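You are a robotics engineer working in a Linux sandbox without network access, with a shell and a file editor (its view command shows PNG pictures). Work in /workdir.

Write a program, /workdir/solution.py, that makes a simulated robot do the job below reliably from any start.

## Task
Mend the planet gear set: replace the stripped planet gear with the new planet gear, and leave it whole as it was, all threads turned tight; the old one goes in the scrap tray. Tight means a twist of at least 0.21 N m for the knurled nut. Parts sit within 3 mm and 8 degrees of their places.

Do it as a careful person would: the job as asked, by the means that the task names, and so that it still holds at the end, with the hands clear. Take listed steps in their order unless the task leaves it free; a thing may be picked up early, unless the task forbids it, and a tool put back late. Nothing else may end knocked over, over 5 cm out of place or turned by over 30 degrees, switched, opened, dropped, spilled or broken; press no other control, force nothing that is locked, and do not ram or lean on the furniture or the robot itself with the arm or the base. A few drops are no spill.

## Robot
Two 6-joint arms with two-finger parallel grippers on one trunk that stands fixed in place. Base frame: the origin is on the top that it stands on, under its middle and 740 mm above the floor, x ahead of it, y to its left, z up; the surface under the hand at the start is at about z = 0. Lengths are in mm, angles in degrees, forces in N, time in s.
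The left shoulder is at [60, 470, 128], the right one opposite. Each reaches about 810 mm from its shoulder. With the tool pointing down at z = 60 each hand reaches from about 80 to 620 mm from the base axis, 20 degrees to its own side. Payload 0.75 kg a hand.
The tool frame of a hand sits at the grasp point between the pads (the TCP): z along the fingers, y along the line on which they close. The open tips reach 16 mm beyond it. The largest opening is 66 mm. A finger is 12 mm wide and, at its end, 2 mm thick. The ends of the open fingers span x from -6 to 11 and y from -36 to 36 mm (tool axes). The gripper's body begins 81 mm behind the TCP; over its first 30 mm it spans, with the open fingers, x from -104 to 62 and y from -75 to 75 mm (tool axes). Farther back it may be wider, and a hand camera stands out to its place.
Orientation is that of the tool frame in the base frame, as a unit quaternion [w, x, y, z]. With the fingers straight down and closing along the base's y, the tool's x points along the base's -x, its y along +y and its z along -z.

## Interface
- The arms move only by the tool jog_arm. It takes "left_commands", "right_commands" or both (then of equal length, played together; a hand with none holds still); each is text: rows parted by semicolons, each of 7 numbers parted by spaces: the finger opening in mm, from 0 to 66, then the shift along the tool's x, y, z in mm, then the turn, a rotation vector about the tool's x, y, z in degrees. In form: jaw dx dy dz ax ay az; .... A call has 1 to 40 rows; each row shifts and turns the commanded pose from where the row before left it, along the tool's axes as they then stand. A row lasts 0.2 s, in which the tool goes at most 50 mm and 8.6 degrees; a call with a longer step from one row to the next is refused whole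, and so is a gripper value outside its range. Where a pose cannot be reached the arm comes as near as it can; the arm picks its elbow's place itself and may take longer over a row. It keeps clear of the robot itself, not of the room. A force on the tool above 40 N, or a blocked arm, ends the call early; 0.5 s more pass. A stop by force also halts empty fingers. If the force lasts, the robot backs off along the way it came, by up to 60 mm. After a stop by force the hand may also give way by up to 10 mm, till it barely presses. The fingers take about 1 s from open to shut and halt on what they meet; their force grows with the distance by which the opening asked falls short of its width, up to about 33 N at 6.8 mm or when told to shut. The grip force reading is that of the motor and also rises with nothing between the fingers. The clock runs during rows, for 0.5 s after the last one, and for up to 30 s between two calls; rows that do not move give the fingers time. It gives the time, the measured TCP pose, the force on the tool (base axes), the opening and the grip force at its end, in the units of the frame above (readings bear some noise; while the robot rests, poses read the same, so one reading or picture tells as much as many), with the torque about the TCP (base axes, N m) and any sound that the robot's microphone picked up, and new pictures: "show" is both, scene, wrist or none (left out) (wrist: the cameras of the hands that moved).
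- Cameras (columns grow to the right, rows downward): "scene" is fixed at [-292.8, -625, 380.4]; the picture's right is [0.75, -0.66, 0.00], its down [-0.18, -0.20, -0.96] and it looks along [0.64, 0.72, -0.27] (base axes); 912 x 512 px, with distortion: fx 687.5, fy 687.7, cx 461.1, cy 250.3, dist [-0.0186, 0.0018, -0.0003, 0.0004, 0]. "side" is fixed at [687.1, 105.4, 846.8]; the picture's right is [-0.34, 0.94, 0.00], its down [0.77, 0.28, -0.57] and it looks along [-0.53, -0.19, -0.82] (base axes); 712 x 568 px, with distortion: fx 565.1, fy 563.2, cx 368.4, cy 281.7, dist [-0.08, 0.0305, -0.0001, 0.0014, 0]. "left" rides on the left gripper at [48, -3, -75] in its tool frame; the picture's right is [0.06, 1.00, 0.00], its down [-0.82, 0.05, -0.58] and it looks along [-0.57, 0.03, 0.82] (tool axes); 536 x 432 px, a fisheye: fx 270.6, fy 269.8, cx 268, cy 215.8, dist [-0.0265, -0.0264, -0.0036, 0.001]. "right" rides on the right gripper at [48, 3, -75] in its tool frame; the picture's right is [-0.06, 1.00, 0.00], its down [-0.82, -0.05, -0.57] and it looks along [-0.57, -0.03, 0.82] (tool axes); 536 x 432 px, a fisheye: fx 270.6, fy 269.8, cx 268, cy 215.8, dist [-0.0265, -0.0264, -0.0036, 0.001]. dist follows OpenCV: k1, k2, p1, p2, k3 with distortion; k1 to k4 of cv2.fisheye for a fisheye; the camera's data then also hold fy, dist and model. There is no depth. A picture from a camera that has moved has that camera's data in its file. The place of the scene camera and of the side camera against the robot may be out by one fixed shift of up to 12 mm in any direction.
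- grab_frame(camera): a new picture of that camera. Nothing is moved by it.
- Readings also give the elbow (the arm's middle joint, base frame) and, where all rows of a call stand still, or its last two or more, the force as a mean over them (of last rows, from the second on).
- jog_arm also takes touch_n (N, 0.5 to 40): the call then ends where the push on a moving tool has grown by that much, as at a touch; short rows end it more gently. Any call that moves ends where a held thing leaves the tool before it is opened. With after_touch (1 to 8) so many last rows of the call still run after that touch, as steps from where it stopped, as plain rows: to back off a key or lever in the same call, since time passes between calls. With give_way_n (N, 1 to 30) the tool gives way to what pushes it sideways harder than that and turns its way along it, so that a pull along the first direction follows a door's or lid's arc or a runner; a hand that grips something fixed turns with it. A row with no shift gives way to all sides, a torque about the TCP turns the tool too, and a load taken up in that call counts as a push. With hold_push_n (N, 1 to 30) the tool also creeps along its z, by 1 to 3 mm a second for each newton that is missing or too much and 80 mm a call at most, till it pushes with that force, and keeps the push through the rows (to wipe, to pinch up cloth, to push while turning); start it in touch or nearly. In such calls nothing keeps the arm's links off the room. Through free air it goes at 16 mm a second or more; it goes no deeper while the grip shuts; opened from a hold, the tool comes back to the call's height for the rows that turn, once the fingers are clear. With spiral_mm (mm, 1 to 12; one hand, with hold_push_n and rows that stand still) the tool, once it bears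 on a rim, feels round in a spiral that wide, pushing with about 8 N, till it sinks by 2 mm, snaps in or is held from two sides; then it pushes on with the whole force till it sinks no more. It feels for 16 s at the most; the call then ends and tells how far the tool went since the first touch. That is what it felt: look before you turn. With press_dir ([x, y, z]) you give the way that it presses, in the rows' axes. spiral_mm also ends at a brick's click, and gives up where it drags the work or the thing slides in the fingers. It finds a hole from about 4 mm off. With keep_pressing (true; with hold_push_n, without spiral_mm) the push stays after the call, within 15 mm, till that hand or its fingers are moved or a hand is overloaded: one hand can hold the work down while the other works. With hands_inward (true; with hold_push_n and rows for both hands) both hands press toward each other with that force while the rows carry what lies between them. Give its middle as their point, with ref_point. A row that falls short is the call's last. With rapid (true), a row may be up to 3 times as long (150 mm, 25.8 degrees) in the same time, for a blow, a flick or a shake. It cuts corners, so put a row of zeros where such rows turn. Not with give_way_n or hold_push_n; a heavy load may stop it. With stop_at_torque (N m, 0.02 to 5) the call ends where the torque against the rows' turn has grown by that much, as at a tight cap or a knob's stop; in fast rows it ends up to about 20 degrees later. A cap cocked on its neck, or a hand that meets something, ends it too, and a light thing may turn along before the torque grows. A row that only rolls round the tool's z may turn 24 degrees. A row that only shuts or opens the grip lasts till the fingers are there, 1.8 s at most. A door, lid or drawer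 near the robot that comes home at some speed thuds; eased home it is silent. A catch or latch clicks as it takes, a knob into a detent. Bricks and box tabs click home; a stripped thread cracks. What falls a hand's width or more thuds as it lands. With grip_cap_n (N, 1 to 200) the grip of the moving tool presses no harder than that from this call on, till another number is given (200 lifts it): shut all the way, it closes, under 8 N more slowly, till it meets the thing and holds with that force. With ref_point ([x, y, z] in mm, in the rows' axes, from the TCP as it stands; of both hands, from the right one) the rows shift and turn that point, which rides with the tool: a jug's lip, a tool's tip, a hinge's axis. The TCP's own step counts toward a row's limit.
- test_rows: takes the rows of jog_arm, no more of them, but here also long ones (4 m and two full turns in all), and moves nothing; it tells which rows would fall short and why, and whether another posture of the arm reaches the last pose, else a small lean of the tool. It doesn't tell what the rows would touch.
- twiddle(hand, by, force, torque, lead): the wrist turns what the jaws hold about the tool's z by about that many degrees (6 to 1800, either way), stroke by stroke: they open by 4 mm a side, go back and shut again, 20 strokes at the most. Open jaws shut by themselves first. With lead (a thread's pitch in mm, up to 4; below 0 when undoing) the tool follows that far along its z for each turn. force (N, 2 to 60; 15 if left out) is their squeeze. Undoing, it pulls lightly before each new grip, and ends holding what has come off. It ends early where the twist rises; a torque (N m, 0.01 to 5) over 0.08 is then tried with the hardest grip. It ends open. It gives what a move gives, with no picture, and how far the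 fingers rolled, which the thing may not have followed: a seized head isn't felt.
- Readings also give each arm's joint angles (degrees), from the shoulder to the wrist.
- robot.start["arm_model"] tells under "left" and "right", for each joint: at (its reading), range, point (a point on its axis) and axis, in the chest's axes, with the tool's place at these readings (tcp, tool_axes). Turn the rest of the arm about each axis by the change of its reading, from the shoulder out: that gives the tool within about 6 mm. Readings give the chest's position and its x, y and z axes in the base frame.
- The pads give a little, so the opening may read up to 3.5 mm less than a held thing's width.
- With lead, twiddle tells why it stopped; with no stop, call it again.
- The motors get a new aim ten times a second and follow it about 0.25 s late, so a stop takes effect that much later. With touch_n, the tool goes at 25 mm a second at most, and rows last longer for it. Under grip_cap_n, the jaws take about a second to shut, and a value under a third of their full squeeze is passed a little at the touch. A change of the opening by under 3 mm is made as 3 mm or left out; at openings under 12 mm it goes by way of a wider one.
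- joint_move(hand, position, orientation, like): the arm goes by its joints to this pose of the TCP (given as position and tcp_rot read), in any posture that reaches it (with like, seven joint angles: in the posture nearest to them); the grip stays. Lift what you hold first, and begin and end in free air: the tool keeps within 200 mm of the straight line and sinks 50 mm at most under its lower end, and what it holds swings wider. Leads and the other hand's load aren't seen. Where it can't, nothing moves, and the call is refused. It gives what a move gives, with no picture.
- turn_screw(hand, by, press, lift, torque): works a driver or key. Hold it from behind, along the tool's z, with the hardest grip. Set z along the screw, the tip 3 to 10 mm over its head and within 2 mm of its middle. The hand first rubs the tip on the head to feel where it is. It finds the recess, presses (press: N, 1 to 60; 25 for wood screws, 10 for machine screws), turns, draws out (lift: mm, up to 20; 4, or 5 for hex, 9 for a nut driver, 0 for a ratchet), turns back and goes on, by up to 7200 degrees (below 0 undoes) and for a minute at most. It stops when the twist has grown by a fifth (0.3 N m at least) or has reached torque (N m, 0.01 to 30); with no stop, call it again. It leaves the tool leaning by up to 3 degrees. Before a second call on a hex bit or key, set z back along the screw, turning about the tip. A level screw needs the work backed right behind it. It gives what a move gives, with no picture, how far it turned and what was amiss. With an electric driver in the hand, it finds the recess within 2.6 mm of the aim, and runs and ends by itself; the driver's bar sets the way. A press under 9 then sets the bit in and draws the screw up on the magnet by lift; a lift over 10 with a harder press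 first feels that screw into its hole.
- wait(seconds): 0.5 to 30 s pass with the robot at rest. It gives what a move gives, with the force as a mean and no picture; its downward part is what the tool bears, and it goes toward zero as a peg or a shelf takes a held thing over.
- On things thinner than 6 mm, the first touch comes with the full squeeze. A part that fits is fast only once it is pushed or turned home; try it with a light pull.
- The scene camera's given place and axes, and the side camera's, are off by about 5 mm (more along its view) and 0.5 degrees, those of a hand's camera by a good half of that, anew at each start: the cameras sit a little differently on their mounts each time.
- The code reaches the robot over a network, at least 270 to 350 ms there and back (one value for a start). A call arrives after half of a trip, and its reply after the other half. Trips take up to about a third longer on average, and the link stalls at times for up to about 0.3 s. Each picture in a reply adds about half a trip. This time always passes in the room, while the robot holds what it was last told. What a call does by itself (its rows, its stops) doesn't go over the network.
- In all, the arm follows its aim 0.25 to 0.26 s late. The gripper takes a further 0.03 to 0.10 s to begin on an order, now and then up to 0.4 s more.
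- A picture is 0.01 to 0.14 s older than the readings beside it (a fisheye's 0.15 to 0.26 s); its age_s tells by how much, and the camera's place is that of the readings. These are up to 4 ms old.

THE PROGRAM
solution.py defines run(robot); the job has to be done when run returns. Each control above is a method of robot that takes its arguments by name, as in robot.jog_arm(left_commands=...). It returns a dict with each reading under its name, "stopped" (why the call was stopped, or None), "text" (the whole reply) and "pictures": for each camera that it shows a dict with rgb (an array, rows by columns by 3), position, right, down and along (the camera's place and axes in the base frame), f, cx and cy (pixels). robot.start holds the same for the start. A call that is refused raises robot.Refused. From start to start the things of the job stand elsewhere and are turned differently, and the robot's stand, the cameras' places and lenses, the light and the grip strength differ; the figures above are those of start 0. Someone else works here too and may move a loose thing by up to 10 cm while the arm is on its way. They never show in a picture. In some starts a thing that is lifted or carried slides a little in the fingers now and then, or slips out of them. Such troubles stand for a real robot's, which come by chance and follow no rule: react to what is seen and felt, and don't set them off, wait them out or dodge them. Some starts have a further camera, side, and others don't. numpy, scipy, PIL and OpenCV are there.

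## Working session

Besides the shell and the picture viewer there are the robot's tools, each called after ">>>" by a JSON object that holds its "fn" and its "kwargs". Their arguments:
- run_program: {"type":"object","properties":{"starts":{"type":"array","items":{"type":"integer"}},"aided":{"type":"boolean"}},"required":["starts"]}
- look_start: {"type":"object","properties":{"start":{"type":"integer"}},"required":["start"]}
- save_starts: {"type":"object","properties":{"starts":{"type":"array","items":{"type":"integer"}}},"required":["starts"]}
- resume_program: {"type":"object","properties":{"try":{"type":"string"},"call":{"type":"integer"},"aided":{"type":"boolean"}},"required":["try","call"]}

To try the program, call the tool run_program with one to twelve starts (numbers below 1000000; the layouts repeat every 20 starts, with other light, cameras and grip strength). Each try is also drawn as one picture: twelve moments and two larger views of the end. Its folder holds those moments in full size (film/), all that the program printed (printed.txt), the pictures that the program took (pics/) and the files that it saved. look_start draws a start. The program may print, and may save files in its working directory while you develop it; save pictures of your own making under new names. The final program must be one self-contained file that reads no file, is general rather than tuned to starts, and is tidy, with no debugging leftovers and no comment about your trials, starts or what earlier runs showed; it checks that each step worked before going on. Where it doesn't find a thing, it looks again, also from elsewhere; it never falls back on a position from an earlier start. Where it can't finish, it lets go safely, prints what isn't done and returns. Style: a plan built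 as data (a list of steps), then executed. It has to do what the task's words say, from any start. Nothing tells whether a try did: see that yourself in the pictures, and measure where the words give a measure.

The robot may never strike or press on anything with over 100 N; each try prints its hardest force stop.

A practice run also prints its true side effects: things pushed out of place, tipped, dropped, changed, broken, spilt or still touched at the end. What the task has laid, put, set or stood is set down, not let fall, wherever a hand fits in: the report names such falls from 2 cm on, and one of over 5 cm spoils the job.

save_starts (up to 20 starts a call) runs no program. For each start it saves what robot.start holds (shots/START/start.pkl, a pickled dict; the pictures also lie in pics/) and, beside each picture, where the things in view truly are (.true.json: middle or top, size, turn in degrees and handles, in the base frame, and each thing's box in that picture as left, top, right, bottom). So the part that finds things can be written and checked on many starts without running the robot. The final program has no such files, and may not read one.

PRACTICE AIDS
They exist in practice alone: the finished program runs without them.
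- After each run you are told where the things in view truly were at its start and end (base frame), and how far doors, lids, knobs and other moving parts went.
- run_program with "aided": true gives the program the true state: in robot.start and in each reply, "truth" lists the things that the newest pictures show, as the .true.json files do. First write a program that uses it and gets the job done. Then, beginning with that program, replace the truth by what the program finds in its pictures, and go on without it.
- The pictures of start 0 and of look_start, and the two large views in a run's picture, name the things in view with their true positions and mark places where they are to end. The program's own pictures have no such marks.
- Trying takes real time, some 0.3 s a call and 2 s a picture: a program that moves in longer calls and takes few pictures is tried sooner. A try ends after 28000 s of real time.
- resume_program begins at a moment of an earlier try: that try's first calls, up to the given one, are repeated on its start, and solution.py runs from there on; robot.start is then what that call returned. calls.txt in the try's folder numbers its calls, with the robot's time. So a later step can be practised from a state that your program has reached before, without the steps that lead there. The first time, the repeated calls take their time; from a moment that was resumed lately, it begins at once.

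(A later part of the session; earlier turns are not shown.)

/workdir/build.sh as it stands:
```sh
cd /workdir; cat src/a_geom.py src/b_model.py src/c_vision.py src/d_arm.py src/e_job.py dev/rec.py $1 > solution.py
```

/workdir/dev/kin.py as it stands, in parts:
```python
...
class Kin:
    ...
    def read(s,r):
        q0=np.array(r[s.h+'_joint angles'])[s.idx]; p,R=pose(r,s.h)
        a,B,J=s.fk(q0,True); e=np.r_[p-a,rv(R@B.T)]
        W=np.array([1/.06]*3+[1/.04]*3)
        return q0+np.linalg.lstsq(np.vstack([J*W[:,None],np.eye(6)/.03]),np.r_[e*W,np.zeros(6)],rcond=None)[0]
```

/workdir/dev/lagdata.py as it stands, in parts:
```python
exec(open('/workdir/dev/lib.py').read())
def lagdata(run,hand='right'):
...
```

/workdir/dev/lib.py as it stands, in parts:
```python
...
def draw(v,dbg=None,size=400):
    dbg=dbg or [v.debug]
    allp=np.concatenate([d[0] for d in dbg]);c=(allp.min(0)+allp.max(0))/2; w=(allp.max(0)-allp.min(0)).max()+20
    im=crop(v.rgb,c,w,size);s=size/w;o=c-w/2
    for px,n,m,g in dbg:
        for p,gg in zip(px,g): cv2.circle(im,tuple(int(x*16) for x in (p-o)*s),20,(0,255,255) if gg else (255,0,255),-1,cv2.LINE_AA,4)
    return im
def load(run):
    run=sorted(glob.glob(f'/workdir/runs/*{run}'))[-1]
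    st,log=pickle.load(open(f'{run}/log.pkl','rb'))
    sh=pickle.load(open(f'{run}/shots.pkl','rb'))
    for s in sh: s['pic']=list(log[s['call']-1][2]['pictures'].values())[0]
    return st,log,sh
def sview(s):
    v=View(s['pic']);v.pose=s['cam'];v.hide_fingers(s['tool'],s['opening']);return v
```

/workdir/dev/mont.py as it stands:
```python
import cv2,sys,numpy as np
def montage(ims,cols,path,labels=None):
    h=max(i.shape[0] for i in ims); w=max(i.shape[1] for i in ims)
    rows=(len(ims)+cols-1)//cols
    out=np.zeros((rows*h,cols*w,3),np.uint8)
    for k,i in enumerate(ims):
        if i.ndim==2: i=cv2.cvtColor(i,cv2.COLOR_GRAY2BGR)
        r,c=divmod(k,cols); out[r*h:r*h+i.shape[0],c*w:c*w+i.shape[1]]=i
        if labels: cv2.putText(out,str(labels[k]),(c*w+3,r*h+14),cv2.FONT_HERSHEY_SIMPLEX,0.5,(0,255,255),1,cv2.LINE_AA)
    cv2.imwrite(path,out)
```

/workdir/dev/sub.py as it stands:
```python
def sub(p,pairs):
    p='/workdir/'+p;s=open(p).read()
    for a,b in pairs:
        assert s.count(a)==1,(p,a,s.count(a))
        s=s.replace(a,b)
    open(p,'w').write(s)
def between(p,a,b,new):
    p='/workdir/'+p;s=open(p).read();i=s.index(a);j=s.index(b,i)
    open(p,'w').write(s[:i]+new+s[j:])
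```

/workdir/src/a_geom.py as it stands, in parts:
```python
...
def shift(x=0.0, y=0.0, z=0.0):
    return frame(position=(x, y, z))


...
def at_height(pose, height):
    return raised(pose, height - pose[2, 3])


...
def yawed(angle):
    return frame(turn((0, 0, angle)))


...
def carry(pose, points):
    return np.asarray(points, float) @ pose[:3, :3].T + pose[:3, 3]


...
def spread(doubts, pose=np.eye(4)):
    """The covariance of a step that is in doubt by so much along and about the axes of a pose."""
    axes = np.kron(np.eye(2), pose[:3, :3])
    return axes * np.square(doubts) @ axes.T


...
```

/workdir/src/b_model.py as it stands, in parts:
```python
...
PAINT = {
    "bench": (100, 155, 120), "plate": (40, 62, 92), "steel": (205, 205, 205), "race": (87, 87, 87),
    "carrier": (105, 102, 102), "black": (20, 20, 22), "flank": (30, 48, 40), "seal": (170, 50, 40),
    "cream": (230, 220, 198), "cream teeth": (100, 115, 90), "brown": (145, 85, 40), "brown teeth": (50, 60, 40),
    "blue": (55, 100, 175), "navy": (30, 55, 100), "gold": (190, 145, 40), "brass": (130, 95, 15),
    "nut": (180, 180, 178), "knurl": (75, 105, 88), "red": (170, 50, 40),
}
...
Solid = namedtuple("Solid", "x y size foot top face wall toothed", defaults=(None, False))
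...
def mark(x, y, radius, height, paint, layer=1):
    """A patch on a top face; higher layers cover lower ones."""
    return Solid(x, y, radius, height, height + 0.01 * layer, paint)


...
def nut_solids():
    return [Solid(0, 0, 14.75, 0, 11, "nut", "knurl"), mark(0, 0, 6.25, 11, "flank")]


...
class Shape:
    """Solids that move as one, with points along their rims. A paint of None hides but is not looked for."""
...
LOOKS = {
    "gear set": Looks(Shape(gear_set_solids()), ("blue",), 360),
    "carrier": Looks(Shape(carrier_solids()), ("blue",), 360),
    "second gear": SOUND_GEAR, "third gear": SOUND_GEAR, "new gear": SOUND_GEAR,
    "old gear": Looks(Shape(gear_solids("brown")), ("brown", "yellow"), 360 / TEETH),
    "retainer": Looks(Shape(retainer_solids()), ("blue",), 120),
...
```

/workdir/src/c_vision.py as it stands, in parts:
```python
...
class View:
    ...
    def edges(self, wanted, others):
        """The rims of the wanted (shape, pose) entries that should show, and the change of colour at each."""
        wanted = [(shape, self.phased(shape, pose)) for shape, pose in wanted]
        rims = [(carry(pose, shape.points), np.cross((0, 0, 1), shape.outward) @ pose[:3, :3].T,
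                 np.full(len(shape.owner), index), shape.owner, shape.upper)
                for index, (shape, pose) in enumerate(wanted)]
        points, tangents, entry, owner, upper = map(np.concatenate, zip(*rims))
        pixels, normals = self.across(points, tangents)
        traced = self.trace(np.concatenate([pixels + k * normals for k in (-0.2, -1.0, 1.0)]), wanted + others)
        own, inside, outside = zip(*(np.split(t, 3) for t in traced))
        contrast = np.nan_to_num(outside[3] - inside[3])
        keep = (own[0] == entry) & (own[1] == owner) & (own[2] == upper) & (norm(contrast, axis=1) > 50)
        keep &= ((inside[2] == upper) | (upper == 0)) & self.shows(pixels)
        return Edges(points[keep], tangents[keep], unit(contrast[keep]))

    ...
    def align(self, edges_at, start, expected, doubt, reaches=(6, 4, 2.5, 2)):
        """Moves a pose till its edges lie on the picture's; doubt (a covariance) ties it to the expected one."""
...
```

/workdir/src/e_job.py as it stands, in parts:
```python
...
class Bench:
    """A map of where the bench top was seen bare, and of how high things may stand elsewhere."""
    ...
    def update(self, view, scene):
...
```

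View /workdir/v/a.png

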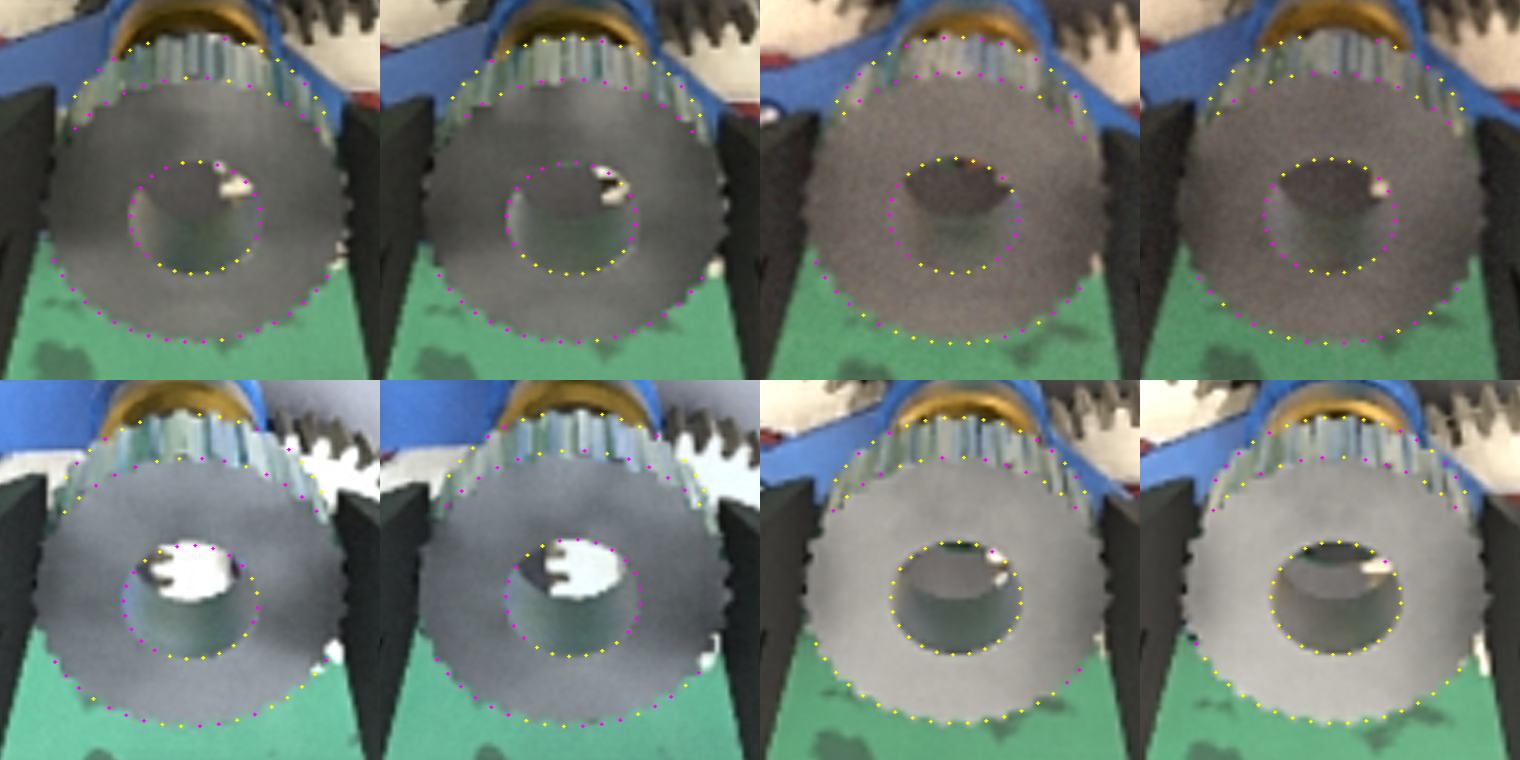

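```bash
cd /workdir && cat > dev/mkset.py <<'EOF'
exec(open('/workdir/dev/lib.py').read())
S=[]
TN={'nut':'knurled nut','collar':'brass collar','retainer':'gear retainer'}
for run in sorted(glob.glob('/workdir/runs/009_*')+glob.glob('/workdir/runs/012_*')):
    run=run.split('/')[-1];st,log,sh=load(run);seen={}
    for s in sh:
        for name in TN:
            if name not in s['poses']: continue
            P=s['poses'][name];d=norm(P[:3,3]-s['tool'][:3,3])
            kind='hand' if s['load']==name else 'pin' if name in s['mounted'] else 'near' if d<60 else 'far'
            T=[t for t in log[s['call']-1][2].get('truth') or [] if t['name']==TN[name]]
            if not T or (kind=='pin' and (d>60 or name!='nut' and 'nut' in s['mounted'] or s['load'])) or d>170 or (kind=='pin' and name=='retainer' and 'collar' in s['mounted']): continue
            if kind=='pin': P=at_height(P,T[0]['foot_top_z'][0]+.8)
            k=seen[name,kind]=seen.get((name,kind),0)+1
            if kind=='far' and k%5 or kind=='pin' and name=='nut' and k%3: continue
            S.append(dict(s,name=name,kind=kind,P=P,run=run))
pickle.dump(S,open('/tmp/set.pkl','wb'));print(len(S))
EOF
python dev/mkset.py
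cat > dev/evalpaint.py <<'EOF'
exec(open('/workdir/dev/lib.py').read())
S=pickle.load(open('/tmp/set.pkl','rb'))
def ev(name,shape,show=None):
    R={};ims=[]
    for s in S:
        if s['name']!=name: continue
        v=s.get('v') or s.setdefault('v',sview(s));oth=[(LOOKS[n].shape,p) for n,p in s['poses'].items() if n!=name]
        f=v.align(lambda p:v.edges([(shape,p)],oth),s['P'],s['P'],spread((2,2,1.5,.7,.7,2)),(4,2))
        if f.count>6: R.setdefault(s['kind'],[]).append((f.support,f.count));ims.append((f.support,s,v.debug))
    print(name,*[f"{k}: n{len(r)} sup {np.percentile(np.array(r)[:,0],[0,10,50])} cnt {np.percentile(np.array(r)[:,1],[0,50])}" for k,r in R.items()],sep='\n   ')
    if show:
        ims.sort(key=lambda x:x[0]);montage([draw(s['v'],[d],300) for _,s,d in ims[:10]],5,show,['%s %d %.2f'%(s['run'][-7:],s['call'],f) for f,s,d in ims[:10]])
EOF
sed -i 's/(norm(contrast, axis=1) > 50)/(norm(contrast, axis=1) > 35)/' src/c_vision.py
cat > /tmp/t.py <<'EOF'
exec(open('/workdir/dev/evalpaint.py').read())
ev('nut',Shape(nut_solids()))
PAINT.update(nut=(135,132,135),knurl=(100,140,115),bore=(70,100,85))
ev('nut',Shape([Solid(0, 0, 14.75, 0, 11, "nut", "knurl"), mark(0, 0, 6.25, 11, "bore")]),'/workdir/v/a.png')
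ev('collar',LOOKS['collar'].shape)
ev('retainer',LOOKS['retainer'].shape)
EOF
python /tmp/t.py; grep -h "^14[4-9] \|^15[0-2] \|^21[0-2] " runs/012_start29/trace.txt | cut -c1-150
```

```text
741
nut
   pin: n72 sup [0.62 0.68 0.77] cnt [56. 69.]
   hand: n109 sup [0.1  0.2  0.75] cnt [ 9. 52.]
   near: n74 sup [0.76 0.8  0.91] cnt [71. 85.]
   far: n52 sup [0.6  0.85 0.96] cnt [11.  60.5]
nut
   pin: n72 sup [0.67 0.75 0.83] cnt [62.  77.5]
   hand: n107 sup [0.09 0.15 0.83] cnt [ 7. 53.]
   near: n74 sup [0.86 0.92 0.99] cnt [63. 73.]
   far: n50 sup [0.97 1.   1.  ] cnt [11.  51.5]
collar
   pin: n30 sup [0.64 0.68 0.82] cnt [21. 27.]
   hand: n83 sup [0.64 0.86 1.  ] cnt [11. 17.]
   near: n60 sup [0.4  0.82 0.93] cnt [16.  37.5]
   far: n31 sup [0.53 0.83 0.93] cnt [ 8. 34.]
retainer
   pin: n30 sup [0.77 0.8  0.83] cnt [53. 81.]
   hand: n105 sup [0.59 0.78 0.85] cnt [37. 49.]
   near: n61 sup [0.09 0.79 0.87] cnt [12. 73.]
   far: n3 sup [0.56 0.63 0.91] cnt [21. 44.]
144   look [-0. -0. 0.1 -0. -0. 0.1] 0.91 477
145   push l[ 0.5 -0.1 120.9] y-60 t0.5 o22.7 g33 F[-0. -0. -5.] q0.02 miss [-0.3 0.9 -1. ] T[ 8. 2. 107.] y-90 t0 f100
146   look [ 0.1 -0.1 0.2 0. 0. 0. ] 0.91 498
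146  > lay_down t=295
148   move l[141.5 303.8 123.3] y-60 t0.4 o22.7 g33 F[ 8. -5. -1.] q0.03 miss [-0. -0.3 0.4] T[151. 308. 110.] y-89 t3 f101
149   move l[140.6 304.1 42.1] y-61 t0.5 o22.7 g33 F[ 1. -1. 3.] q-0.01 miss [-0.9 -0. 0.2] T[150. 307. 28.] y-90 t3 f19
150   look [0. 0. 0. 0. 0. 0.] 0.00 0
151   push l[142. 304.2 19.9] y-60 t0.2 o22.7 g33 F[-0. 0. 19.] q-0.05 miss [0.5 0.1 2.5] T[152. 306. 7.] y-90 t0 f0
210   look [0. 0. 0. 0. 0. 0.] 0.00 0
210   spot retainer True [141.9 303.5 0.4] 0 0 T[152. 306. 7.] y-90 t0 f0
211   move l[143. 301.6 40. ] y-60 t0.1 o37.0 g0 F[ 1. -0. 4.] q0.01 miss [ 0.1 -0.1 0.6] 
212   move l[143.8 302. 22.2] y-60 t0.3 o37.0 g0 F[0. 0. 7.] q-0.03 miss [0.8 0.2 0.8] 
```

View /workdir/v/a.png

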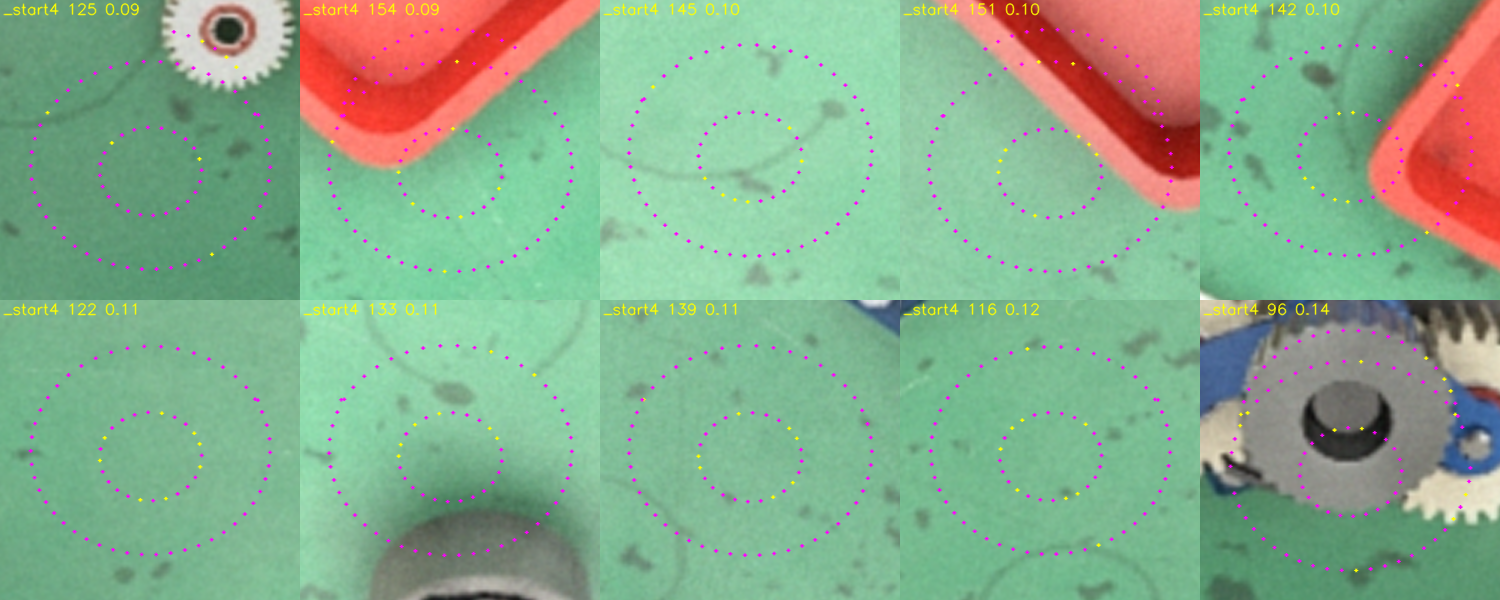

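```bash
cd /workdir && python - <<'EOF'
exec(open('dev/sub.py').read())
sub('src/b_model.py',[('"nut": (180, 180, 178), "knurl": (75, 105, 88),','"nut": (135, 132, 135), "knurl": (100, 140, 115), "bore": (70, 100, 85),'),('mark(0, 0, 6.25, 11, "flank")','mark(0, 0, 6.25, 11, "bore")')])
EOF
sed -i "s/^S=pickle.*/S=[s for s in pickle.load(open('\/tmp\/set.pkl','rb')) if s['run']!='009_start4']/" dev/evalpaint.py
cat > /tmp/t.py <<'EOF'
exec(open('/workdir/dev/evalpaint.py').read())
for n in ('nut','collar','retainer'): ev(n,LOOKS[n].shape,f'/tmp/{n}.png')
cv2.imwrite('/workdir/v/a.png',np.vstack([cv2.imread(f'/tmp/{n}.png')[:300] for n in ('nut','collar','retainer')]))
ims=[]
for run in ('012_start29','012_start30','012_start21','012_start36'):
    st,log,sh=load(run);im=cv2.imread(f'/workdir/runs/{run}/map.png')[::-1,::-1].copy()
    t=[t for t in st['truth'] if t['name']=='leaflet'][0]
    P=carry(shift(*t['centre'])@yawed(t['yaw']),[(x*210,y*96.5,0) for x,y in((1,1),(1,-1),(-1,-1),(-1,1))])
    cv2.polylines(im,[((P[:,:2]-Bench.CORNER)/3)[:,::-1].round().astype(np.int32)],True,(0,0,255));ims.append(im[::-1,::-1])
ims+= [cv2.resize(cv2.imread(f'/workdir/shots/{k}/pics/000_side.png'),(400,290)) for k in (0,13)]
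montage(ims,3,'/workdir/v/b.png')
EOF
python /tmp/t.py
```

```text
nut
   pin: n70 sup [0.67 0.74 0.83] cnt [62. 77.]
   hand: n88 sup [0.53 0.62 0.87] cnt [38.  55.5]
   near: n74 sup [0.86 0.92 0.99] cnt [63. 73.]
   far: n50 sup [0.97 1.   1.  ] cnt [11.  51.5]
collar
   pin: n30 sup [0.64 0.68 0.82] cnt [21. 27.]
   hand: n83 sup [0.64 0.86 1.  ] cnt [11. 17.]
   near: n60 sup [0.4  0.82 0.93] cnt [16.  37.5]
   far: n31 sup [0.53 0.83 0.93] cnt [ 8. 34.]
retainer
   pin: n30 sup [0.77 0.8  0.83] cnt [53. 81.]
   hand: n105 sup [0.59 0.78 0.85] cnt [37. 49.]
   near: n61 sup [0.09 0.79 0.87] cnt [12. 73.]
   far: n3 sup [0.56 0.63 0.91] cnt [21. 44.]
```

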